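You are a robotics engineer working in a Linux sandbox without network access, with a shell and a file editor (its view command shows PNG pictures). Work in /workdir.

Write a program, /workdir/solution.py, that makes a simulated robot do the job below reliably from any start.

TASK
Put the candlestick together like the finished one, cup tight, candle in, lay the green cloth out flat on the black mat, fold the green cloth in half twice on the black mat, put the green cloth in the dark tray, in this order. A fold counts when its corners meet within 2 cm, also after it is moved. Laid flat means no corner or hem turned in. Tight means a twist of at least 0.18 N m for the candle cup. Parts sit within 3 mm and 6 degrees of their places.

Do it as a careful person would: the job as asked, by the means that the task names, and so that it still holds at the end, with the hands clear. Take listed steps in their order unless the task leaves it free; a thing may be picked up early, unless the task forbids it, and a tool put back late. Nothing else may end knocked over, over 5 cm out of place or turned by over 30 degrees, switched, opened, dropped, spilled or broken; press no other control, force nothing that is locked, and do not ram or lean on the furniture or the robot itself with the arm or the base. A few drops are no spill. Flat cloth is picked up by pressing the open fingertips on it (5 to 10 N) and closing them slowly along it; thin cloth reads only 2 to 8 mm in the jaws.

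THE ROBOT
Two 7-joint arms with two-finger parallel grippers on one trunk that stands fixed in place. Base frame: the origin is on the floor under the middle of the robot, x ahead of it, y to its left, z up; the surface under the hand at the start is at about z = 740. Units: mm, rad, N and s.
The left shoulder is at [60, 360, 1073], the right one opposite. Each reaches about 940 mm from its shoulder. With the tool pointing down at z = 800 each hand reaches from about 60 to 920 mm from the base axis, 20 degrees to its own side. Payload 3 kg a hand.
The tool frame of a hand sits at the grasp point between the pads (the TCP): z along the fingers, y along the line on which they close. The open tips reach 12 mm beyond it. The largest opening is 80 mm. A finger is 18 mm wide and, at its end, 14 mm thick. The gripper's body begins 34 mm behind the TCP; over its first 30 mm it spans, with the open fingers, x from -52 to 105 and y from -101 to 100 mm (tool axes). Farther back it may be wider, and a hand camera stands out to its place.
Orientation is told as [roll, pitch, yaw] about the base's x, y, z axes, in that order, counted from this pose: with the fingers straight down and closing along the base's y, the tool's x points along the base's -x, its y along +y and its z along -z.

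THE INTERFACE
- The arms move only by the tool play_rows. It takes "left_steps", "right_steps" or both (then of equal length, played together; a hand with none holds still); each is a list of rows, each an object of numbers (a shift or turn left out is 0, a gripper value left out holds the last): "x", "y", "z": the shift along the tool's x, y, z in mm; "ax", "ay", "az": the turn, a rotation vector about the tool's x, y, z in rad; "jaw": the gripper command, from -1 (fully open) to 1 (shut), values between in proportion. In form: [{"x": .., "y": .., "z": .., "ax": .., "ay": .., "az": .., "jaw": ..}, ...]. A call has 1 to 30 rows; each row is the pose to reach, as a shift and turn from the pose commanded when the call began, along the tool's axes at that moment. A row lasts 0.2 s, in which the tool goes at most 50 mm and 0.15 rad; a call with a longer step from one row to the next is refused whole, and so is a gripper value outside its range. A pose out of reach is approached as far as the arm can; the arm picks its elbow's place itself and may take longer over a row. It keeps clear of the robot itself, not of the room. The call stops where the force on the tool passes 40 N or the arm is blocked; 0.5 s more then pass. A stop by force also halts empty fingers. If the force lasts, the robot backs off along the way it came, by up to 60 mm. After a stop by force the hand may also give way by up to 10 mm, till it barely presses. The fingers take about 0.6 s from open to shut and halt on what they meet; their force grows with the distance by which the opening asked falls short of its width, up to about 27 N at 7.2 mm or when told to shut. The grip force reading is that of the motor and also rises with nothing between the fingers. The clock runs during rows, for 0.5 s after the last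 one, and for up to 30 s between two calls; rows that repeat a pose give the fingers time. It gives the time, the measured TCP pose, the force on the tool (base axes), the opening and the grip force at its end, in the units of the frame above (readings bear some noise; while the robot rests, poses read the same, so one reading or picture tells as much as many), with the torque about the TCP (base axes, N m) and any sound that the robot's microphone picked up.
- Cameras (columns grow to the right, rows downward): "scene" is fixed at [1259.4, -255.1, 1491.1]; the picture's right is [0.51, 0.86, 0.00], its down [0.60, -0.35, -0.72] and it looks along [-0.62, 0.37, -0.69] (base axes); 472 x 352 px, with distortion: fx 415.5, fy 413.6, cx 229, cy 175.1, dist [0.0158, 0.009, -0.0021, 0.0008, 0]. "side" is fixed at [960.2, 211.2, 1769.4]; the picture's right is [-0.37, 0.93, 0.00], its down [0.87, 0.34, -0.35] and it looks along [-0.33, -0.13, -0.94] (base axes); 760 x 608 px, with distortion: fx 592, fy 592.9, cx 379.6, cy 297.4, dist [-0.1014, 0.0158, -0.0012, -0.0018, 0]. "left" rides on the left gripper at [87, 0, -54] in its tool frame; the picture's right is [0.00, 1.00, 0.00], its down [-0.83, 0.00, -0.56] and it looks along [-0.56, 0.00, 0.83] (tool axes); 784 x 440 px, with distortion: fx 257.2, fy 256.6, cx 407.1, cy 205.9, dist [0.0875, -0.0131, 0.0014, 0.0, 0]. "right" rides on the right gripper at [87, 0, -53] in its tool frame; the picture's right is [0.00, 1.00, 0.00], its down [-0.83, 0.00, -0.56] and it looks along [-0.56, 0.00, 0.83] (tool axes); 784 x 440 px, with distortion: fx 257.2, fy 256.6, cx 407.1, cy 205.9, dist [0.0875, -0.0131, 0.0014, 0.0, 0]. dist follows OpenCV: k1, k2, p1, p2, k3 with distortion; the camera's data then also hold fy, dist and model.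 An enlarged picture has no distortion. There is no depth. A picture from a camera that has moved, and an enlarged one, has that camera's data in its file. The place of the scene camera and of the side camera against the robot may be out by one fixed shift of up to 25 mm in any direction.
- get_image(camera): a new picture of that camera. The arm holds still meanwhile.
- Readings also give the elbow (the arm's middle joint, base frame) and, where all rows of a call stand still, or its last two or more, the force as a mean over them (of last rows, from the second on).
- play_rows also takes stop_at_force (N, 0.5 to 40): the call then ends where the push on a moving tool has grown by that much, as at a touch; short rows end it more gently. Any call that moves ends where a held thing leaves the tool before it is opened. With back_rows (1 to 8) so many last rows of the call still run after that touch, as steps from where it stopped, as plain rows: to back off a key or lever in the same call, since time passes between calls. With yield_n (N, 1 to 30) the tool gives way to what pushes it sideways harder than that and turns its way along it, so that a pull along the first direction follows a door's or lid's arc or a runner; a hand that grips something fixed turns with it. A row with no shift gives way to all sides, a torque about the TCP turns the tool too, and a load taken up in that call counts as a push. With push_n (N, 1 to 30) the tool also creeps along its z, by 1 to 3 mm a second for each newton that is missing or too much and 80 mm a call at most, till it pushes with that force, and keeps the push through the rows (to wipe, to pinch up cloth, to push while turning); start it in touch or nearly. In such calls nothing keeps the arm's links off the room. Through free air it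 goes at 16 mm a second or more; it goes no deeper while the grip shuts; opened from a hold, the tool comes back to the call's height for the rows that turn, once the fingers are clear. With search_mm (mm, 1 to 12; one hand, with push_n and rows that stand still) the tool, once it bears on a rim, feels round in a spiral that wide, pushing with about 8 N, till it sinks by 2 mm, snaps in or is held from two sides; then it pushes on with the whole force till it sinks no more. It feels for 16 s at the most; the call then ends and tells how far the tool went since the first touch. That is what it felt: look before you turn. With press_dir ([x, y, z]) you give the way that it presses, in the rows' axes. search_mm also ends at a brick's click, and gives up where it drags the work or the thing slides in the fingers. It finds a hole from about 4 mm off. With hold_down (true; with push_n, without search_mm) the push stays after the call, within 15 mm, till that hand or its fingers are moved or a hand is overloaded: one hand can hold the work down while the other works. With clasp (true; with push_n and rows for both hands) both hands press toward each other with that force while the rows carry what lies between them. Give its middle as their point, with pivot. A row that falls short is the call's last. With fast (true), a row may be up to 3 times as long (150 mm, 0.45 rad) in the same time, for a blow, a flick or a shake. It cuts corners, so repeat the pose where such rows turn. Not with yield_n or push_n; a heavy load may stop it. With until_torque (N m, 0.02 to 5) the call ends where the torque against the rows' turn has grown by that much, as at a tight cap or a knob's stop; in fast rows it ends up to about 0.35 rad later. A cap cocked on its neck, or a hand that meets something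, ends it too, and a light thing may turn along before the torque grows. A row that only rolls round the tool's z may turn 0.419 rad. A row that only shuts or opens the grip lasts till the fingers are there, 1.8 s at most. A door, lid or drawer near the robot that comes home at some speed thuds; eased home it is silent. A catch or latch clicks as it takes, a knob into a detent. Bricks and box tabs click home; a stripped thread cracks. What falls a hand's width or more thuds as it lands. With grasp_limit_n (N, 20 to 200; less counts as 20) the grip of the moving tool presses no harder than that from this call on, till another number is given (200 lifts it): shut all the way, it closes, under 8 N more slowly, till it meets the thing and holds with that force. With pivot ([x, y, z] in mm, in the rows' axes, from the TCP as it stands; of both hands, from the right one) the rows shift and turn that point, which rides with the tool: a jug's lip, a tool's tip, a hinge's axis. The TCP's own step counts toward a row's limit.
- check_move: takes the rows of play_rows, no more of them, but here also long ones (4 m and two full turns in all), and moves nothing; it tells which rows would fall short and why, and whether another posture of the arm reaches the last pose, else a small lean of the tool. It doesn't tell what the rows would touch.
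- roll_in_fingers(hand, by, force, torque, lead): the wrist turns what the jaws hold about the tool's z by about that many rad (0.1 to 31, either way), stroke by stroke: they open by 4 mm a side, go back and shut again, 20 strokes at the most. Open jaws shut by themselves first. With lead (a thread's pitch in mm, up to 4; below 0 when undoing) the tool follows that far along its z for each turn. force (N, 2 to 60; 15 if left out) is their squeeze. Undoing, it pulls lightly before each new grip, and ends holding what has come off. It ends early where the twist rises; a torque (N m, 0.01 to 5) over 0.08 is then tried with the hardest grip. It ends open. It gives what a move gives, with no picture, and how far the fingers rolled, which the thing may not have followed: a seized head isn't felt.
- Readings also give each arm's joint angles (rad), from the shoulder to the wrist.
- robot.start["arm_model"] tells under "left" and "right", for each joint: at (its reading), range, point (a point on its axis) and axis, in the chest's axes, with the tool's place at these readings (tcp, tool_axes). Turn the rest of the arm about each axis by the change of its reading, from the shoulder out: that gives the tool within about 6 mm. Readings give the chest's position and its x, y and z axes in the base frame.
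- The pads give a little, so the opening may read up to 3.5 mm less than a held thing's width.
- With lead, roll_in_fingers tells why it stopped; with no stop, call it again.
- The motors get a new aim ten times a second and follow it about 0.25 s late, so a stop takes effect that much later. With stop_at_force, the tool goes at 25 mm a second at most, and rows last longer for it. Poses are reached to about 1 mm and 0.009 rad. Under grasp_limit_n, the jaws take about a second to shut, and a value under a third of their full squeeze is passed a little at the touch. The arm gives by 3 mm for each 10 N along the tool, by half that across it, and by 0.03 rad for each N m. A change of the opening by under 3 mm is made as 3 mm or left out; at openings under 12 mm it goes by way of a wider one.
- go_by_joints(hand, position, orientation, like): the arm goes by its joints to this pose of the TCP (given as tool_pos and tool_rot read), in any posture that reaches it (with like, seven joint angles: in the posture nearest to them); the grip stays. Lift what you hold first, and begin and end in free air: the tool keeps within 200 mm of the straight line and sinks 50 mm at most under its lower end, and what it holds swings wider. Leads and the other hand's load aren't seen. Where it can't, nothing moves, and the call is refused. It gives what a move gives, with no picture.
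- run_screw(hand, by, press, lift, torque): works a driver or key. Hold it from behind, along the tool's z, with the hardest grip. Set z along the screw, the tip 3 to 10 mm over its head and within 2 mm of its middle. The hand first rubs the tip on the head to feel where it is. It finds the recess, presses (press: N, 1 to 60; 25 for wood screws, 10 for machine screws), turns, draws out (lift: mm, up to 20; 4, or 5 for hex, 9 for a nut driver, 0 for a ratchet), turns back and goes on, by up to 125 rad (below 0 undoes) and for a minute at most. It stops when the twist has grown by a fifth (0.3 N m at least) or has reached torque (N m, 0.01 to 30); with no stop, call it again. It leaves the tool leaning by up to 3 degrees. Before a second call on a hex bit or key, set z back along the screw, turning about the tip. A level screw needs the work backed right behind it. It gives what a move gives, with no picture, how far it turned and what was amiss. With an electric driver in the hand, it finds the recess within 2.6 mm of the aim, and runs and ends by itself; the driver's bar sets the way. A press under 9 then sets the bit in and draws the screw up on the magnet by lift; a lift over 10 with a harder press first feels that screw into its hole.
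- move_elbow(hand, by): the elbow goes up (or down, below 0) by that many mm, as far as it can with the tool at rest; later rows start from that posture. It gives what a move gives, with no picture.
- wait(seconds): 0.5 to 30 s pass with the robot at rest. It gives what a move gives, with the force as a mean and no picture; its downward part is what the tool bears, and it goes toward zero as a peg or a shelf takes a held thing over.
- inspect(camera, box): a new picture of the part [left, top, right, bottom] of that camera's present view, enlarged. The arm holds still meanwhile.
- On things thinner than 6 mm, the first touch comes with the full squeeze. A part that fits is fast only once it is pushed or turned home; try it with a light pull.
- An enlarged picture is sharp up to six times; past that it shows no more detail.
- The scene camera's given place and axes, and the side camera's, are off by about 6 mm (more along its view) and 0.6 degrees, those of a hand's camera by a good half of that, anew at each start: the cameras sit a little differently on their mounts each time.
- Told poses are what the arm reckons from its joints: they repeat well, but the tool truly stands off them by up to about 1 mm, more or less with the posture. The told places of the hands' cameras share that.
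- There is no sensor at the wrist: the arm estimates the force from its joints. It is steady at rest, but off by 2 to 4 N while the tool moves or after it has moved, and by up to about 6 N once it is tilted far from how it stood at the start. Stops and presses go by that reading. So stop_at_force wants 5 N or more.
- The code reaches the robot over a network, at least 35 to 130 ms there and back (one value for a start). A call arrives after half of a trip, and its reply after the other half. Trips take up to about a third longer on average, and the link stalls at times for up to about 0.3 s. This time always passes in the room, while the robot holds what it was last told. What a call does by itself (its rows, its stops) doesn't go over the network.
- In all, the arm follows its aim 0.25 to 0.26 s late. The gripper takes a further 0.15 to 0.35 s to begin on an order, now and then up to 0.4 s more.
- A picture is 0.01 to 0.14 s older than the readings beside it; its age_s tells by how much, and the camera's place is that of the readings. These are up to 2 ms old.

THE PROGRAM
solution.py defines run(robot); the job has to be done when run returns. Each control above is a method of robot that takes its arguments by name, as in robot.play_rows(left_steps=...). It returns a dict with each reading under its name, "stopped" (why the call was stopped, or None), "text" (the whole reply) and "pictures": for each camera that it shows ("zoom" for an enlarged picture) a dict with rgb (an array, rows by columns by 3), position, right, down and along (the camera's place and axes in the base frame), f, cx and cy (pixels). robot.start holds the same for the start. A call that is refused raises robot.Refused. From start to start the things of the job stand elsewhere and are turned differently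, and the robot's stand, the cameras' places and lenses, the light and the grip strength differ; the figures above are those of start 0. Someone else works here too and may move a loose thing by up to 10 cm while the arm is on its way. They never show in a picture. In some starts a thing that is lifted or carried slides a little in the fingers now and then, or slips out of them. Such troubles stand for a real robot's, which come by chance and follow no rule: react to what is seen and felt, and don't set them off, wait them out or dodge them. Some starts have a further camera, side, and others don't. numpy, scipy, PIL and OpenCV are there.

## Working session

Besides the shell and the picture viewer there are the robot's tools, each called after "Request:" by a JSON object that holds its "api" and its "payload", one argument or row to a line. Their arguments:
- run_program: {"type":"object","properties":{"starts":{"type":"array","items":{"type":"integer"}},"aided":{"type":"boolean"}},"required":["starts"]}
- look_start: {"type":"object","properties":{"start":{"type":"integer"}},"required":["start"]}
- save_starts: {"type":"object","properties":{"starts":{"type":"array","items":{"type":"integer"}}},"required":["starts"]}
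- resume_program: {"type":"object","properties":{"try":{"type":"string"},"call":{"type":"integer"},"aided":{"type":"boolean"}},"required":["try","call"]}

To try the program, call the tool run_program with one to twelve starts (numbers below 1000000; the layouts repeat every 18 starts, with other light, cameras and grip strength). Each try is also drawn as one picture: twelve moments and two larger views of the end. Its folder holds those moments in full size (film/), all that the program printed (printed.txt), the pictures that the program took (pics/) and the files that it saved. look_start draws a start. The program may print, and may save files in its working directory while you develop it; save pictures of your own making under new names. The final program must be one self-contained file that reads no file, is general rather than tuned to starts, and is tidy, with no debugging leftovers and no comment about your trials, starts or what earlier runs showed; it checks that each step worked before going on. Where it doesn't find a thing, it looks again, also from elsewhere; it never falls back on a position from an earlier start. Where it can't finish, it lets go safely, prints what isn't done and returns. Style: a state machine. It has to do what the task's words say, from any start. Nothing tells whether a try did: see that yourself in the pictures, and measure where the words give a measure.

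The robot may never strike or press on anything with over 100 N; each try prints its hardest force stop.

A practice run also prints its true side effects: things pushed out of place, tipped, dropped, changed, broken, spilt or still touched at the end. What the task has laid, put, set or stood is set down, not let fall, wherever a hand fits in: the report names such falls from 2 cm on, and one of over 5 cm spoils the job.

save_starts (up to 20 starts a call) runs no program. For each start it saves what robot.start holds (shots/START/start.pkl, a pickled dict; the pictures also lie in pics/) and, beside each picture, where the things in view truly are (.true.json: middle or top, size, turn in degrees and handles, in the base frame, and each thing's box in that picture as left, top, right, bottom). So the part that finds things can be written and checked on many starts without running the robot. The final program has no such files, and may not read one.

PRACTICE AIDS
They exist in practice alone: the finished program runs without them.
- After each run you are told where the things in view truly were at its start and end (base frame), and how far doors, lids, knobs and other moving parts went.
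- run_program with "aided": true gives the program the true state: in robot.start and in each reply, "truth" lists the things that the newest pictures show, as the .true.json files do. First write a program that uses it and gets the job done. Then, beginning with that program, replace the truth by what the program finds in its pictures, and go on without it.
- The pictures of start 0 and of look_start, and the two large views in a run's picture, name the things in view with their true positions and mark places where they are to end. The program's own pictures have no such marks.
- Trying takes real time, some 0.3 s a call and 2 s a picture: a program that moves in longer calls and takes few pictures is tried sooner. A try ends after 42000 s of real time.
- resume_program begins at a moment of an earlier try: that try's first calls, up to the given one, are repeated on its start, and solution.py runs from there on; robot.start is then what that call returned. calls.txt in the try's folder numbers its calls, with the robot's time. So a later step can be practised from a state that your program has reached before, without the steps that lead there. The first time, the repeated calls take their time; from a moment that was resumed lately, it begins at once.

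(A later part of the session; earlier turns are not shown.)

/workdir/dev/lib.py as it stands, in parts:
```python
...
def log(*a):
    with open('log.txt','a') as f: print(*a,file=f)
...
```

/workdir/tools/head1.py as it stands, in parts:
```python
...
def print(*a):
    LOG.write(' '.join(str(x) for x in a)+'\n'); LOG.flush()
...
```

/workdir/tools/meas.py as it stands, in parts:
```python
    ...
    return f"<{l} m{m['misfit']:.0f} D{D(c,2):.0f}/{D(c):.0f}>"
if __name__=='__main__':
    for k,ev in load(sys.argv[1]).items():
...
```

```bash
cd /workdir; cat src/30_table.py; cat dev/cloth4.py dev/cloth5.py dev/full.py
```

```text
# ---------------------------------------------------------------------------------------------------------------
# Seeing the table: colours, the mat, the tray and the cloth
# ---------------------------------------------------------------------------------------------------------------

def green(view):
    hue, saturation, value = view.hsv
    return (hue > 100) & (hue < 178) & (saturation > 0.2) & (saturation * value > 0.03)


def black(view):
    _, saturation, value = view.hsv
    return (saturation * value < 0.06) & (value < 0.36)


def brown(view):
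    green_share, blue_share, _ = view.tint
    return closed((green_share < 1.0) & (blue_share > 1.15 * green_share), 2)


def disc(radius):
    size = 2 * int(round(radius)) + 1
    return cv2.getStructuringElement(cv2.MORPH_ELLIPSE, (size, size))


def opened(mask, radius):
    return cv2.morphologyEx(mask.astype(np.uint8), cv2.MORPH_OPEN, disc(radius)) > 0


def closed(mask, radius):
    return cv2.morphologyEx(mask.astype(np.uint8), cv2.MORPH_CLOSE, disc(radius)) > 0


def grown(mask, radius):
    return cv2.dilate(mask.astype(np.uint8), disc(radius)) > 0


def patches(mask):
    """The connected patches of a mask, largest first."""
    count, labels, stats, _ = cv2.connectedComponentsWithStats(mask.astype(np.uint8))
    return [labels == k for k in sorted(range(1, count), key=lambda k: -stats[k, cv2.CC_STAT_AREA])[:40]]


def seen_as(colour, views, grid, z):
    """The cells of a level plane that have this colour in most of the views that show them."""
    points = at(grid.xy, z)
    shown = np.array([view.sees(points) for view in views])
    votes = np.array([view.sample(points, colour(view)) for view in views])
    return (votes * shown).sum(0) > 0.5 * shown.sum(0)


def cloth_pixels(view):
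    """Green, with the white stripes that lie between or beside it."""
    hue, saturation, value = view.hsv
    body = opened(green(view), 1)
    reach = view.focal[0] * 16.0 / (view.position[2] - TABLE_GUESS)
    gap = cv2.distanceTransform((~body).astype(np.uint8), cv2.DIST_L2, 3)
    mat_level = value[black(view) & (gap > reach) & (gap < 3 * reach)]
    bright = value > 1.6 * (np.median(mat_level) if len(mat_level) > 50 else 0.2)
    stripes = bright & ((saturation < 0.17) | ((hue > 55) & (hue < 190))) & (gap < reach)
    return closed(body | stripes, max(1, reach / 8)) & (view.hidden == 0)


def find_mat(views, table_z):
    """The large black square, roughly; None if no view shows it."""
    grid = Grid((350, -700), (1250, 700), 3.0)
    dark = seen_as(lambda view: black(view) | cloth_pixels(view), views, grid, table_z + MAT_THICKNESS)
    for patch in patches(opened(ndimage.binary_fill_holes(dark), 8)):
        mat = Rectangle.around(grid.xy[patch])
        if 250 < mat.size.min() and mat.size.max() < 520 and patch.sum() * grid.cell ** 2 > 0.8 * mat.size.prod():
            return mat
    return None


def mat_edge_pixels(view, mat, table_z, reach):
    """Pixels on the mat's edges, each with the number of its edge and the height of the rim that shows."""
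    found = []
    offsets = np.linspace(-reach - 3, reach + 3, 61)
    corners = mat.corners()
    for edge in range(4):
        start, end = corners[edge], corners[(edge + 1) % 4]
        outward = -left_of(unit(end - start))
        z = table_z + (0.0 if (view.position[:2] - start) @ outward > 0 else MAT_THICKNESS)
        feet = start + np.linspace(0.04, 0.96, 24)[:, None] * (end - start)
        points = at(feet[:, None] + offsets[:, None] * outward, z)
        levels = ndimage.uniform_filter1d(view.sample(points, view.rgb[..., 0]), 3, axis=1)
        for line, level, shown in zip(points, levels, view.sees(points, 6).all(1)):
            inside, outside = level[:6].mean(), level[-6:].mean()
            bright = level > (inside + outside) / 2
            steps = np.flatnonzero(np.diff(bright))
            if shown and inside < 85 and outside > 1.7 * inside and len(steps) == 1:
                k = steps[0]
                share = ((inside + outside) / 2 - level[k]) / (level[k + 1] - level[k])
                found.append((*view.project(line[k] + share * (line[k + 1] - line[k])), edge, z))
    return np.array(found).reshape(-1, 4)


def fit_mat_and_cameras(views, mat, table_z):
    """The mat's edges must coincide in all views: that tells how each hand's camera sits on its mount."""
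    spread = np.array([3.0, 3.0, 3.0, 0.006, 0.006, 0.006])

    def unpack(x):
        return Rectangle(x[:2], x[2:4], x[4] / 200), {hand: x[5 + 6 * k:11 + 6 * k] * spread
                                                      for k, hand in enumerate(HANDS)}

    def misses(x, marks):
        rectangle, errors = unpack(x)
        parts = [0.3 * x[5:]]
        for view, mark in zip(views, marks):
            if len(mark):
                local = rectangle.local(view.correct(errors[view.camera]).on_plane(mark[:, :2], mark[:, 3]))
                edge = mark[:, 2].astype(int)
                axis, sign = (edge + 1) % 2, np.array([-1, 1, 1, -1])[edge]
                parts.append(sign * local[np.arange(len(edge)), axis] - rectangle.size[axis] / 2)
        return np.concatenate(parts)

    x = np.r_[mat.centre, mat.size, mat.yaw * 200, np.zeros(12)]
    for reach in (16.0, 6.0, 3.0):
        marks = [mat_edge_pixels(view, unpack(x)[0], table_z, reach) for view in views]
        x = least_squares(misses, x, args=(marks,), loss="soft_l1", f_scale=0.4).x
        rest = misses(x, marks)[12:]
    mat, errors = unpack(x)
    for view in views:
        view.correct(errors[view.camera])
    if len(rest) < 100 or np.median(np.abs(rest)) > 1.0:
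        raise Setback("the mat's edges do not agree between the pictures")
    return mat, errors


def find_tray(views, table_z):
    """The rim of the dark tray, or None.  Only steep views count, for its floor shines in the others."""
    grid = Grid((450, -700), (1150, 800), 2.5)
    points = at(grid.xy, table_z + TRAY_RIM)
    shown = np.array([view.sees(points) & (np.linalg.norm(grid.xy - view.position[:2], axis=-1) < 480.0)
                      for view in views])
    votes = np.array([view.sample(points, brown(view)) > 0.5 for view in views]) & shown
    dark = ndimage.binary_fill_holes(votes.sum(0) > 0.7 * shown.sum(0))
    for patch in patches(opened(dark, 10)):
        tray = Rectangle.around(grid.xy[patch])
        if 190 < tray.size.min() and tray.size.max() < 260 and patch.sum() * grid.cell ** 2 > 0.9 * tray.size.prod():
            return tray
    return None


def map_table(views, mat, grid, table_z):
    """Where the table is, and how high things may stand on it: all space is solid that no view looks through."""
    bare = []
    for view in views:
        green_share, blue_share, _ = view.tint
        wood = (np.abs(green_share - 1.0) < 0.09) & (blue_share > 0.86) & (blue_share < 1.3)
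        mask = view.paint(wood.astype(np.uint8), at(grid.xy[mat.outside(grid.xy) < 3.0], table_z))
        bare.append(opened(mask | cloth_pixels(view), 2) & (view.hidden == 0))

    def looked_through(points):
        pixels = [np.clip(view.project(points), 0, view.size - 1).round().astype(int) for view in views]
        return sum(view.sees(points) & mask[spots[..., 1], spots[..., 0]]
                   for view, mask, spots in zip(views, bare, pixels))

    free = looked_through(at(grid.xy, table_z))
    wood = patches(opened(free > 1, 2))[0]
    hull = cv2.convexHull(np.argwhere(wood)[:, ::-1].astype(np.int32))
    columns = np.flatnonzero(wood.any(0))
    fronts = grid.xy[wood.argmax(0)[columns], columns]
    slope, start = siegelslopes(*fronts.T)
    top = (cv2.fillConvexPoly(np.zeros(grid.shape, np.uint8), hull, 1) > 0) & (grid.xy @ [1.0, -slope] >= start)
    solid, heights = opened(top & (free == 0), 1), np.zeros(grid.shape)
    for height in np.arange(10.0, 290.0, 10.0):
        heights[solid] = height
        solid[solid] = looked_through(at(grid.xy[solid], table_z + height)) == 0
    return top, heights


@dataclass
class Tip:
    """A point of the cloth's outline that is worth a pinch."""
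    point: np.ndarray
    inward: np.ndarray
    sides: np.ndarray  # the ways in which the outline leaves it
    likeness: float  # how well it looks like one of the cloth's own corners, up to 1


class Shape:
    """The cloth from above."""

    @classmethod
    def seen_in(cls, view, z, around):
        """The cloth near a place, or None."""
        grid = Grid(around - 330, around + 330, 1.0)
        found = patches(opened(closed(view.sample(at(grid.xy, z), cloth_pixels(view)) > 0.5, 2), 1.5))
        return cls(view, z, grid, found[0]) if found and found[0].sum() > 3000 else None

    def __init__(self, view, z, grid, mask):
        self.grid, points = grid, at(grid.xy, z)
        self.mask = ndimage.binary_fill_holes(mask)
        self.shown = view.sees(points)
        self.outline = self.grid.outline(self.mask)
        self.area = float(self.mask.sum())
        self.centre = self.grid.xy[self.mask].mean(0)
        colour = view.sample(points).astype(float) + 1
        paleness = colour[..., 0] / colour[..., 1]
        self.stripes = self.mask & (paleness > (np.percentile(paleness[self.mask], 35) + 1) / 2)

    @property
    def whole(self):
        return bool(self.shown[grown(self.mask, 3)].all())

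    def covers(self, points):
        return self.grid.lookup(self.mask, points, False)

    def corners(self):
        """The outline's points nearest to the corners of the rectangle round it."""
        return [self.outline[np.argmin(np.linalg.norm(self.outline - corner, axis=1))]
                for corner in Rectangle.around(self.outline).corners()]

    def meeting_points(self):
        """Taken as four-sided: where its edges would meet, and how far the cloth stays short of each such point."""
        frame, points, gaps = Rectangle.around(self.outline), [], []
        local = frame.local(self.outline)
        for signs in SQUARE[:, :2]:
            inset = frame.size / 2 - local * signs
            edges = []
            for along, across in (inset.T, inset.T[::-1]):
                on_edge = (along > 35.0) & (along < 110.0) & (across < 35.0)
                edges.append(np.polyfit(along[on_edge], across[on_edge], 1) if on_edge.sum() > 10 else np.zeros(2))
            (slope, start), (other_slope, other_start) = edges
            meeting = np.linalg.lstsq([[-slope, 1.0], [1.0, -other_slope]], [start, other_start], rcond=None)[0]
            points.append(frame.place((frame.size / 2 - meeting) * signs))
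            gaps.append((inset - meeting).sum(1).min() / math.sqrt(2))
        return np.array(points), np.array(gaps)

    def misfit(self, size):
        """By how many mm the outline departs from a rectangle of this size, in its sides, corners or area."""
        points, gaps = self.meeting_points()
        sides = np.linalg.norm(points - np.roll(points, -1, 0), axis=1)
        return max(np.abs(sides - np.tile(size, 2)).max(), 1.6 * gaps.max(),
                   1.5 * abs(self.area - math.prod(size)) / sum(size))

    def tips(self, bluntest=2.45):
        ring = ndimage.gaussian_filter1d(self.outline, 1.5, axis=0, mode="wrap")
        back, ahead = np.roll(ring, 22, 0) - ring, np.roll(ring, -22, 0) - ring
        angles = np.arctan2(ahead[:, 0] * back[:, 1] - ahead[:, 1] * back[:, 0], (back * ahead).sum(1)) % (2 * math.pi)
        sharpest = ndimage.minimum_filter1d(angles, 25, mode="wrap")
        tips = []
        for k in np.flatnonzero((angles == sharpest) & (angles < bluntest)):
            around = np.roll(self.outline, 50 - k, 0)[:101]
            if self.grid.lookup(self.shown, around[50] + 8 * box_corners((-1, 1), (-1, 1), (0,))[:, :2]).all():
                near = around[40:61]
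                point = near[np.argmin(near @ (unit(back[k]) + unit(ahead[k])))]
                sides = np.array([unit(around[80:92].mean(0) - around[55:62].mean(0)),
                                  unit(around[9:21].mean(0) - around[39:46].mean(0))])
                tips.append(Tip(point, unit(sides.sum(0)), sides, self.corner_likeness(point, sides)))
        return tips

    def hem_ends(self, tip):
        """How far the outline runs straight on from a tip: a point near the end of each long run."""
        ring = np.roll(self.outline, -np.argmin(np.linalg.norm(self.outline - tip.point, axis=1)), 0) - tip.point
        ends = []
        for turning in (1, -1):
            run = ring[::turning]
            straight = [k for k in range(40, min(len(run) // 2, 330), 4) if norm(run[k]) < CLOTH_SIDE
                        and np.abs(run[:k] @ left_of(unit(run[k]))).max() < 8.0]
            if straight and norm(run[straight[-1]]) > 175.0:
                along = unit(run[straight[-1]])
                for back in (30.0, 70.0):
                    point = tip.point + run[np.argmin(np.abs(run[:straight[-1]] @ along - norm(run[straight[-1]]) + back))]
                    ends.append(Tip(point, turning * left_of(along), np.array([along, -along]), 0.0))
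        return ends

    def weave(self, point):
        """The direction of the threads near a point, up to a quarter turn."""
        slopes = np.gradient(ndimage.gaussian_filter(self.stripes.astype(float), 2.0))
        slope = slopes[0] + 1j * slopes[1]
        weight = np.exp(-((self.grid.xy - point) ** 2).sum(-1) / 35.0 ** 2) * ~grown(~self.mask, 4)
        return float(np.angle((weight * slope ** 4 / (np.abs(slope) ** 2 + 1e-9)).sum()) / 4)

    def corner_likeness(self, point, sides):
        """A true corner is square, and the stripes run along one of its hems at their proper distances."""
        along, across = np.meshgrid(np.arange(4.0, 46.0, 2.0), np.arange(1.0, 66.0, 1.0))
        best = 0.0
        for first, second in (sides, sides[::-1]):
            for slant in np.linspace(-0.2, 0.2, 5):
                spots = point + along[..., None] * first + (across + slant * along)[..., None] * second
                inside = self.covers(spots)
                seen = self.grid.lookup(self.stripes, spots, False)
                for start, scale in itertools.product((0.0, STRIPE_WIDTH), (0.86, 0.93, 1.0, 1.06)):
                    due = (across / scale + start) % STRIPE_PITCH < STRIPE_WIDTH
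                    due &= inside & (across > 1.5 * start)
                    overlap = 2 * (seen & due).sum() / (seen.sum() + due.sum() + 1)
                    best = max(best, overlap * min(1.0, inside.mean() + 0.1))
        return best * math.exp(-(sides[0] @ sides[1] / 0.55) ** 2)


import json
_cams={}; _n=[0]
def peek(spy,b,label,point,size=260.,cam='scene'):
    lens=View(spy.start['pictures'][cam],cam); px=lens.project(np.array(point,float)+size/2*box_corners((-1,1),(-1,1),(-.7,.7)))
    lo,hi=px.min(0),px.max(0); sz=lens.size*np.clip(np.max((hi-lo)/lens.size),1/6,.95); c=np.clip((lo+hi-sz)/2,0,lens.size-sz)
    im=np.ascontiguousarray(spy.inspect(camera=cam,box=[int(v) for v in np.r_[c,c+sz]])['pictures']['zoom']['rgb'][:,:,::-1])
    _n[0]+=1; cv2.putText(im,label,(4,45),0,0.8,(0,255,255),2); cv2.imwrite(f'snap_{_n[0]:03d}.png',im)
    log('PEEK',json.dumps(dict(n=_n[0],label=label,shot=_shots[0],hands={h:[*b.arms.pose(h).point.round(1),b.arms.width(h)] for h in HANDS},corners=spy.truth.get('green cloth',{}).get('own_corners'))))
def cloth_job(robot,vary,budget,peek_in=('fold_first','fold_second','stow'),extra=lambda *a:None):
    k=which(robot); spy,job=watched(robot); b=job.bench; w=job.cloth; attempt=job.attempt; now=['']; passes=[0]
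    def survey():
        quick_survey(b); b.cruise('right',Pose((700,b.mat.centre[1]-260,1060),0.3)); b.arms.look('right')
        clear_foot(b,spy,np.array(spy.truth['candlestick foot']['centre'][:2])); job.steps_done=1
        return State.JUDGE_OPEN_CLOTH
    extra(spy,job); job.survey=survey; b.check_tray=lambda:None; job.TIME_LIMIT=9999.
    for n in ('carry','close_on'):
        def g(*a,f=getattr(w,n),n=n,**kw):
            r=f(*a,**kw)
            if now[0] in peek_in:
                p=np.mean([b.arms.aim[h].point for h in a[0]],0); low=p[2]<830
                peek(spy,b,now[0][-3:]+' '+n,p-([40,0,20] if low else [0,0,70]),260.+60*(len(a[0])>1))
            return r
        setattr(w,n,g)
    def again(state):
        now[0]=state.name.lower()
        if state in(State.SURVEY,State.UNFOLD): log('V',json.dumps(vary(job,k,passes[0]))); passes[0]+=1
        new=attempt(state); rt=_time.time()-_T0
        if new is State.END and job.steps_done==4:
            log('JOB DONE',spy.clock); job.near_misses=0; new=State.UNFOLD
        if new is State.SPREAD and rt>budget or new is State.UNFOLD and rt>budget-900: return State.END
        return new
    job.attempt=again; job.let_go=lambda:None; job.steps_done=1
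    try: job.run()
    except Exception: log(_tb.format_exc()); print(_tb.format_exc()[-300:])
def vary(job,k,n):
    w=job.cloth; w.FOLD_OPENING,w.FOLD_INSET=[(46.,26.),(50.,26.),(44.,8.)][(k+n)%3]; job.SLACK=(12.,20.,30.)
    return dict(opening=w.FOLD_OPENING,inset=w.FOLD_INSET)
def run(robot): cloth_job(robot,vary,4400)
import pickle
def keep(spy,view,label):
    _n[0]+=1; c=spy.truth.get('green cloth',{}).get('own_corners')
    pickle.dump(dict(rgb=view.rgb,position=view.position,right=view.axes[:,0],down=view.axes[:,1],along=view.axes[:,2],f=view.focal[0],fy=view.focal[1],cx=view.middle[0],cy=view.middle[1],dist=view.dist,hidden=view.hidden,corners=c,label=label,shot=_shots[0],n=spy.n),open(f'view_{_n[0]:03d}.pkl','wb'))
    log('KEEP',json.dumps(dict(k=_n[0],label=label,shot=_shots[0],corners=c)))
def low_views(spy,job):
    b=job.bench; a=b.arms; z=b.mat_z; nr,fr,fl,nl=job.shape.corners(); b.park('left')
    poses=[(Pose(at((nr+fr)/2+[-15,-15],z+45),math.pi/2,(0,.42)),[at(nr+[-25,0],z-5),at(fr+[20,0],z+25)],'side'),
           (Pose(at(nr+[5,5],z+45),math.pi/4,.42*way(math.pi/4)),at(nr+[12,12],z)+34*box_corners((-1,1),(-1,1),(0,.5)),'corner'),
           (Pose(at((nr+nl)/2+[-15,-15],z+45),0.,(.42,0)),[at(nr+[0,-25],z-5),at(nl+[0,20],z+25)],'front')]
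    b.cruise('right',b.aloft('right',poses[0][0].point,poses[0][0].yaw),width=80.); a.move('right',poses[0][0].moved(UP*80))
    for p,pts,label in poses: a.move('right',p); keep(spy,a.zoom('right',np.array(pts)),label)
    b.park('right')
def vary(job,k,n):
    w=job.cloth; w.ARCH_HEIGHT,w.ARCH_OPENING=[(60.,42.),(54.,36.),(54.,46.)][(k+n)%3]; job.SLACK=(12.,20.,30.)
    return dict(h=w.ARCH_HEIGHT,opening=w.ARCH_OPENING)
def instrument(spy,job):
    w=job.cloth; b=job.bench; nip=w.nip; stow=w.stow; go=w.go_to; seen=w.seen_from
    def nip2(*a): keep(spy,b.arms.look('right'),'astride'); nip(*a); keep(spy,b.arms.look('right'),f"shut {b.arms.width('left')} {b.arms.width('right')}")
    def stow2(s):
        if not job.stowed: low_views(spy,job)
        stow(s)
    def go2(g):
        if list(g)==['left'] and b.arms.aim['right'].point[2]<900: keep(spy,b.arms.look('right'),'strip front')
        go(g)
    def seen2(hand,middle,size=None):
        s=seen(hand,middle,size)
        if s and (job.folds or s.area>.9*292**2): keep(spy,s.view,f'top {job.folds} {int(job.stowed)}')
        return s
    w.nip=nip2; w.stow=stow2; w.go_to=go2; w.seen_from=seen2
def run(robot): cloth_job(robot,vary,4400,peek_in=(),extra=instrument)
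def cloth_report(job,spy,label):
    s=job.shape; t=spy.truth.get('green cloth',{}); P,g=s.meeting_points(); sides=np.linalg.norm(P-np.roll(P,-1,0),axis=1)
    log('MEAS',json.dumps(dict(label=label,n=spy.n,shot=_shots[0],t=spy.clock,folds=job.folds,sides=sides.round(1).tolist(),gaps=g.round(1).tolist(),area=round(s.area),pts=P.round(1).tolist(),misfit=round(s.misfit(job.SIZES[job.folds]),1),corners=t.get('own_corners'),open=t.get('lies_open'))))
import json
def watched(robot):
    spy=Spy(robot); job=Job(spy); watch_stick(spy,job.stick); watch_cloth(spy); last=['']
    def hook(name):
        f=getattr(job,name)
        def g():
            log('STATE',name,'t',spy.clock,'rt',round(_time.time()-_T0))
            try: r=f()
            except Exception as e:
                log('SETBACK',name,e,'' if isinstance(e,Setback) else _tb.format_exc()); last[0]='setback'; raise
            if name=='survey': b=job.bench; log('mat',b.mat,{h:np.r_[e[:3],e[3:]*1000] for h,e in b.arms.camera_error.items()}); log('table',b.table_z,b.tray)
            if name in('judge_open_cloth','judge_strip','judge_packet'): cloth_report(job,spy,last[0])
            elif name!='put_cloth_down': last[0]=name if name!='spread' else 'trail' if not job.cloth.areas else 'toward' if job.cloth.turn_over else 'away'
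            job.cloth.label=last[0]
            return r
        setattr(job,name,g)
    for s in State:
        if s is not State.END: hook(s.name.lower())
    return spy,job
def run(robot):
    spy,job=watched(robot); attempt=job.attempt; wins=[0]
    def again(state):
        new=attempt(state); rt=_time.time()-_T0
        if new is State.END and job.steps_done==4:
            log('JOB DONE',spy.clock); print('DONE',spy.clock)
            if rt<BUDGET-1800: job.near_misses=0; return State.UNFOLD
        if new in(State.SPREAD,State.UNFOLD) and rt>BUDGET: return State.END
        return new
    job.attempt=again
    try: job.run()
    except Exception: log(_tb.format_exc()); print(_tb.format_exc()[-300:])
BUDGET=8000
```

```bash
cd /workdir; cat tools/f1.py | head -40; python tools/f1.py 045; python tools/meas.py 045 | cut -c1-220 | head -150
```

```text
import sys,glob,json,numpy as np
np.set_printoptions(suppress=True,precision=0,linewidth=220)
for run in sys.argv[1:]:
  for d in sorted(glob.glob(f'/workdir/runs/{run}_start*'),key=lambda d:int(d.split('start')[-1])):
    last=None; cur=None; V=''
    for l in open(d+'/log.txt'):
        if l.startswith('V '): V=l[2:].strip()
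        if l.startswith('MEAS'):
            m=json.loads(l[5:])
            if cur is not None and m['folds']==1 and m['corners']:
                c=np.array(m['corners']); 
                for h,(n,f,s) in cur.items(): print(s,'final',(c[f]-c[n]),f"{np.linalg.norm(c[f]-c[n]):.0f}")
                cur=None
            last=m
        if l.startswith('PEEK'):
            m=json.loads(l[5:])
            if m['label']=='rst close_on' and m['corners'] and last['corners']:
                c0=np.array(last['corners']); c1=np.array(m['corners']); o=np.argsort(c0[:,1]); cur={}
                for h,ix in (('right',o[:2]),('left',o[2:])):
                    n,f=sorted(ix,key=lambda i:c0[i,0]); u=(c0[f]-c0[n])[:2]; L=np.linalg.norm(u); u/=L; p=np.array(m['hands'][h][:2])
                    mid=(c0[f]+c0[n])[:2]/2
                    cur[h]=(n,f,f"{d.split('start')[-1]} #{m['n']:2d} {h[0]} L{L:.0f} off{(p-mid)@u:5.1f} in{abs((p-mid)@[-u[1],u[0]]):3.0f} w{m['hands'][h][3]:4.1f} draw near{(c1[n]-c0[n])[:2]@u:4.0f} far{-(c1[f]-c0[f])[:2]@u:4.0f} z0 {c0[n,2]-742:2.0f} {c0[f,2]-742:2.0f}")
48 20 tr30 aw37 aw45 to43 aw40 tr29 aw55 to94(m24 s266) sm97(m15 s265) aw96(m14 s287) sm97(m15 s285) to95(m26 s268) sm95(m25 s266) aw99(m14 s281) sm99(m15 s281) [F1 m4 4,4] !fold_s:were [se m147 7,7]
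49 20 tr31 to45 aw47 tr39 !spread:down se39 aw68 aw77 tr25 tr26 aw46 tr35 tr33 to36 aw41 !spread:close se41 aw45 aw53 to95(m21 s279) sm97(m13 s287)
50 20 tr30 to41 aw70 to97(m13 s280) aw97(m27 s264) sm98(m6 s286) [F1 m11 18,16] <F2 m30 D56/56> <st m33 D64/64>
     un32 aw65 aw82 to96(m17 s280) sm97(m14 s280) aw99(m5 s286) to97(m18 s267) sm98(m18 s268) aw98(m13 s278) sm99(m6 s286) [F1 m7 11,3] !fold_s:were [se m148 5,8]
51 20 tr36 to65 aw85 aw95(m12 s280) sm95(m11 s282) [F1 m12 14,9] <F2 m16 D24/24> <st m17 D26/26>
     un31 aw36 tr30 aw33 aw53 tr38 to92(m24 s241) sm93(m27 s243) aw94(m34 s249)
52 20 tr33 to45 aw56 !spread:close se57 aw55 to94(m28 s257) sm97(m37 s252) aw98(m35 s254) aw98(m17 s279) sm98(m10 s281) [F1 m6 9,8] <F2 m5 D9/13> <st m5 D9/13>
53 20 tr35 to50 aw64 to95(m18 s279) sm99(m6 s287) [F1 m8 7,10] <F2 m7 D21/21> <st m17 D22/22>
     un17 tr32 aw46 aw57 aw96(m20 s279) sm97(m10 s284) [F1 m6 3,7] <F2 m9 D13/13> <st m11 D13/13>
54 20 tr35 to43 aw63 to93(m30 s270) sm96(m15 s273) aw96(m10 s270) sm97(m6 s281) [F1 m6 8,13] !fold_s:were [se m153 11,3]
     un21 tr24 tr41 to73 aw68 aw88 aw91(m51 s208) to93(m16 s265) sm95(m16 s277)
55 20 tr29 aw52 aw65 to96(m13 s281) sm96(m10 s282) [F1 m6 21,13] <F2 m29 D30/30> <st m28 D34/34>
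     un27 tr38 aw49 aw95(m10 s283) sm96(m9 s282) [F1 m10 5,6] <F2 m7 D13/14> <st m6 D13/15>
56 20 tr29 to51 aw99(m6 s287) [F1 m5 9,4] <F2 m5 D11/12> <st m7 D9/9>
     un24 tr36 aw59 aw80 to97(m12 s279) aw96(m9 s280) sm96(m8 s283) [F1 m6 2,15] <F2 m22 D33/33> <st m26 D33/33>
57 20 tr37 to43 aw45 to95(m22 s275) sm97(m21 s288) aw86 to83 aw95(m19 s276) sm96(m15 s281) to95(m18 s281) sm96(m19 s282) aw87 to94(m24 s268) sm93(m18 s265) aw95(m20 s280) to95(m10 s284) sm96(m9 s285) [F1 m16 26,20] <F2 m
58 20 tr30 aw59 aw44 tr36 aw58 to94(m17 s257) sm95(m17 s260) aw98(m5 s288) [F1 m7 8,14] <F2 m7 D13/21> <st m8 D13/22>
     un19 tr31 tr38 aw43 tr32 aw36
59 20 tr28 aw51 to97(m12 s285) aw96(m7 s285) [F1 m11 21,5] !fold_s:slipp [se m157 51,29]
     un27 tr30 aw55 to82 aw96(m17 s272) sm96(m14 s274) to94(m14 s278) sm96(m14 s265) aw95(m17 s280) to94(m24 s266) sm95(m23 s265)
```

```bash
cd /workdir; cat > tools/f1b.py <<'EOF'
import sys,glob,json,numpy as np
np.set_printoptions(suppress=True,precision=0,linewidth=220)
for run in sys.argv[1:]:
  for d in sorted(glob.glob(f'/workdir/runs/{run}_start*'),key=lambda d:int(d.split('start')[-1])):
    last=None
    for l in open(d+'/log.txt'):
        if l.startswith('MEAS'):
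            m=json.loads(l[5:])
            if last and m['label']=='fold_first' and m['corners'] and last['corners']:
                c0=np.array(last['corners']); c=np.array(m['corners']); o=np.argsort(c0[:,1]); s=f"{d.split('/')[-1][-7:]} shot{m['shot']} pre m{last['misfit']:.0f} sides{np.array(last['sides'])} post m{m['misfit']:.0f} sides{np.array(m['sides'])} g{np.array(m['gaps'])} |"
                for h,ix in (('R',o[:2]),('L',o[2:])):
                    n,f=sorted(ix,key=lambda i:c0[i,0]); s+=f" {h} n{n}f{f} z0 {c0[n,2]-742:.0f},{c0[f,2]-742:.0f} top-low{c[f]-c[n]} z {c[n,2]-742:.0f},{c[f,2]-742:.0f}"
                print(s)
            last=m
EOF
python tools/f1b.py 045; ls runs | sed 's/_start.*//' | sort | uniq -c | tail -30; ls runs/045_start55
```

```text
start48 shot17 pre m15 sides[277. 289. 291. 296.] post m4 sides[149. 296. 147. 297.] g[2. 0. 2. 1.] | R n3f0 z0 1,17 top-low[ 2. -3. -1.] z 2,1 L n2f1 z0 4,8 top-low[ 0. -1. -4.] z 5,1
start50 shot8 pre m6 sides[293. 291. 288. 298.] post m11 sides[143. 299. 139. 303.] g[-0.  6.  4.  4.] | R n0f1 z0 3,24 top-low[17.  7. -1.] z 2,1 L n3f2 z0 7,10 top-low[13.  7. -7.] z 8,1
start50 shot21 pre m6 sides[289. 288. 297. 296.] post m7 sides[148. 294. 150. 299.] g[1. 2. 1. 4.] | R n3f0 z0 7,14 top-low[ 4. -7. -8.] z 9,1 L n2f1 z0 1,17 top-low[ 2.  0. -2.] z 3,1
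start51 shot7 pre m11 sides[281. 286. 294. 297.] post m12 sides[148. 292. 142. 308.] g[ 4.  4. -3.  5.] | R n0f1 z0 12,17 top-low[  0.   1. -14.] z 15,1 L n3f2 z0 1,2 top-low[ 5.  7. -4.] z 5,1
start52 shot12 pre m10 sides[290. 291. 293. 298.] post m6 sides[148. 298. 146. 302.] g[ 4. -2.  3.  2.] | R n1f0 z0 6,12 top-low[ 3. -4. -7.] z 8,1 L n2f3 z0 1,1 top-low[-3. -7. -2.] z 7,5
start53 shot7 pre m6 sides[286. 292. 291. 298.] post m8 sides[146. 295. 143. 304.] g[ 2.  0. -1.  0.] | R n1f0 z0 1,7 top-low[-1. -7. -2.] z 3,1 L n2f3 z0 1,3 top-low[ 6. -6. -5.] z 6,1
start53 shot16 pre m10 sides[290. 282. 284. 296.] post m6 sides[149. 294. 144. 300.] g[ 4.  4. -1.  3.] | R n0f1 z0 1,1 top-low[ 0.  3. -1.] z 2,1 L n3f2 z0 1,11 top-low[4. 6. 0.] z 1,1
start54 shot9 pre m6 sides[296. 290. 286. 292.] post m6 sides[152. 292. 148. 301.] g[ 3. -0. -1.  4.] | R n0f3 z0 4,20 top-low[ 3.  6. -4.] z 5,1 L n1f2 z0 1,13 top-low[ 5. 12.  0.] z 1,1
start55 shot7 pre m10 sides[286. 289. 282. 297.] post m6 sides[145. 294. 144. 300.] g[ 3.  3. -2.  0.] | R n0f1 z0 1,15 top-low[20.  5.  0.] z 1,1 L n3f2 z0 1,5 top-low[  6.   5. -10.] z 11,1
start55 shot15 pre m9 sides[283. 286. 287. 290.] post m10 sides[147. 286. 149. 298.] g[ 2. -2.  1.  3.] | R n2f1 z0 1,11 top-low[ 2.  4. -1.] z 4,3 L n3f0 z0 2,10 top-low[ 1.  6. -2.] z 7,5
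start56 shot5 pre m6 sides[292. 286. 292. 297.] post m5 sides[148. 297. 146. 300.] g[-1.  3. -2.  2.] | R n0f1 z0 8,15 top-low[ 2.  1. -9.] z 10,1 L n3f2 z0 1,1 top-low[ 3.  3. -1.] z 2,1
start56 shot15 pre m8 sides[288. 284. 285. 298.] post m6 sides[148. 295. 148. 302.] g[ 3.  3. -0.  4.] | R n2f3 z0 4,14 top-low[ 0.  1. -2.] z 3,1 L n1f0 z0 11,1 top-low[  3.   8. -12.] z 13,1
start57 shot19 pre m9 sides[283. 293. 288. 294.] post m16 sides[151. 292. 148. 311.] g[10.  0.  1.  3.] | R n1f0 z0 1,15 top-low[ 24. -10.   0.] z 1,1 L n2f3 z0 4,6 top-low[ 17. -11.   1.] z 4,5
start58 shot10 pre m5 sides[287. 293. 294. 294.] post m7 sides[150. 296. 152. 301.] g[ 4. -1.  3.  1.] | R n3f2 z0 1,15 top-low[ 5. -6. -1.] z 2,1 L n0f1 z0 15,1 top-low[  1.   1. -14.] z 17,3
start59 shot6 pre m7 sides[285. 295. 290. 297.] post m11 sides[146. 295. 142. 299.] g[ 1.  7. -1.  1.] | R n0f1 z0 15,11 top-low[ 17.  -4. -12.] z 13,1 L n3f2 z0 1,13 top-low[5. 0. 0.] z 1,1
     12 016
      1 017
      1 018
      1 019
      1 020
     12 021
     12 022
      1 023
      1 024
      1 025
      1 026
      1 027
      1 028
     12 029
      1 030
      1 031
      1 032
      1 033
      1 034
      1 035
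      1 036
      1 037
      1 038
      1 039
      1 040
      1 041
      1 042
      1 043
      1 044
     12 045
calls.txt
film
film.png
log.txt
pics
printed.txt
solution.py
top_01.png
top_02.png
top_03.png
top_04.png
top_05.png
top_06.png
top_07.png
top_08.png
top_09.png
top_10.png
top_11.png
top_12.png
top_13.png
top_14.png
top_15.png
top_16.png
top_17.png
view_001.pkl
view_002.pkl
view_003.pkl
view_004.pkl
view_005.pkl
view_006.pkl
view_007.pkl
view_008.pkl
view_009.pkl
view_010.pkl
view_011.pkl
view_012.pkl
view_013.pkl
view_014.pkl
view_015.pkl
view_016.pkl
view_017.pkl
view_018.pkl
view_019.pkl
view_020.pkl
view_021.pkl
view_022.pkl
```

```bash
cd /workdir; cat > tools/views.py <<'EOF'
import sys,glob,pickle,numpy as np,cv2
# views.py out run:label[:nth] ...
def load(d): return [pickle.load(open(f,'rb')) for f in sorted(glob.glob(f'/workdir/runs/{d}/view_*.pkl'))]
if __name__=='__main__':
  ims=[]
  for a in sys.argv[3:]:
    d,label,n=(a.split(':')+['0'])[:3]
    v=[v for v in load(d) if v['label'].startswith(label)][int(n)]
    im=np.ascontiguousarray(np.clip(v['rgb'],0,255).astype(np.uint8)[:,:,::-1])
    if v['corners']:
        R=np.array([v['right'],v['down'],v['along']]); K=np.array([[v['f'],0,v['cx']],[0,v['fy'],v['cy']],[0,0,1]])
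        p=cv2.projectPoints((np.array(v['corners'],float)-v['position'])@R.T,np.zeros(3),np.zeros(3),K,np.array(v['dist'],float))[0].reshape(-1,2)
        for i,q in enumerate(p):
            if np.abs(q).max()<3000: cv2.circle(im,(int(q[0]),int(q[1])),3,(0,0,255),-1); cv2.putText(im,str(i),(int(q[0])+4,int(q[1])+14),0,.5,(0,255,255),1)
    cv2.putText(im,a,(4,16),0,.5,(255,255,0),1); ims.append(cv2.resize(im,(784,440)))
  c=int(sys.argv[2])
  while len(ims)%c: ims.append(0*ims[0])
  cv2.imwrite(sys.argv[1],np.vstack([np.hstack(ims[i:i+c]) for i in range(0,len(ims),c)]))
EOF
python tools/views.py view/a.png 2 "045_start50:strip front:0" "045_start50:top 1:0" "045_start55:strip front:0" "045_start55:top 1:0" "045_start57:strip front:0" "045_start57:top 1:0"  "045_start59:strip front:0" "045_start59:top 1:0"
```

```text
(no output)
```

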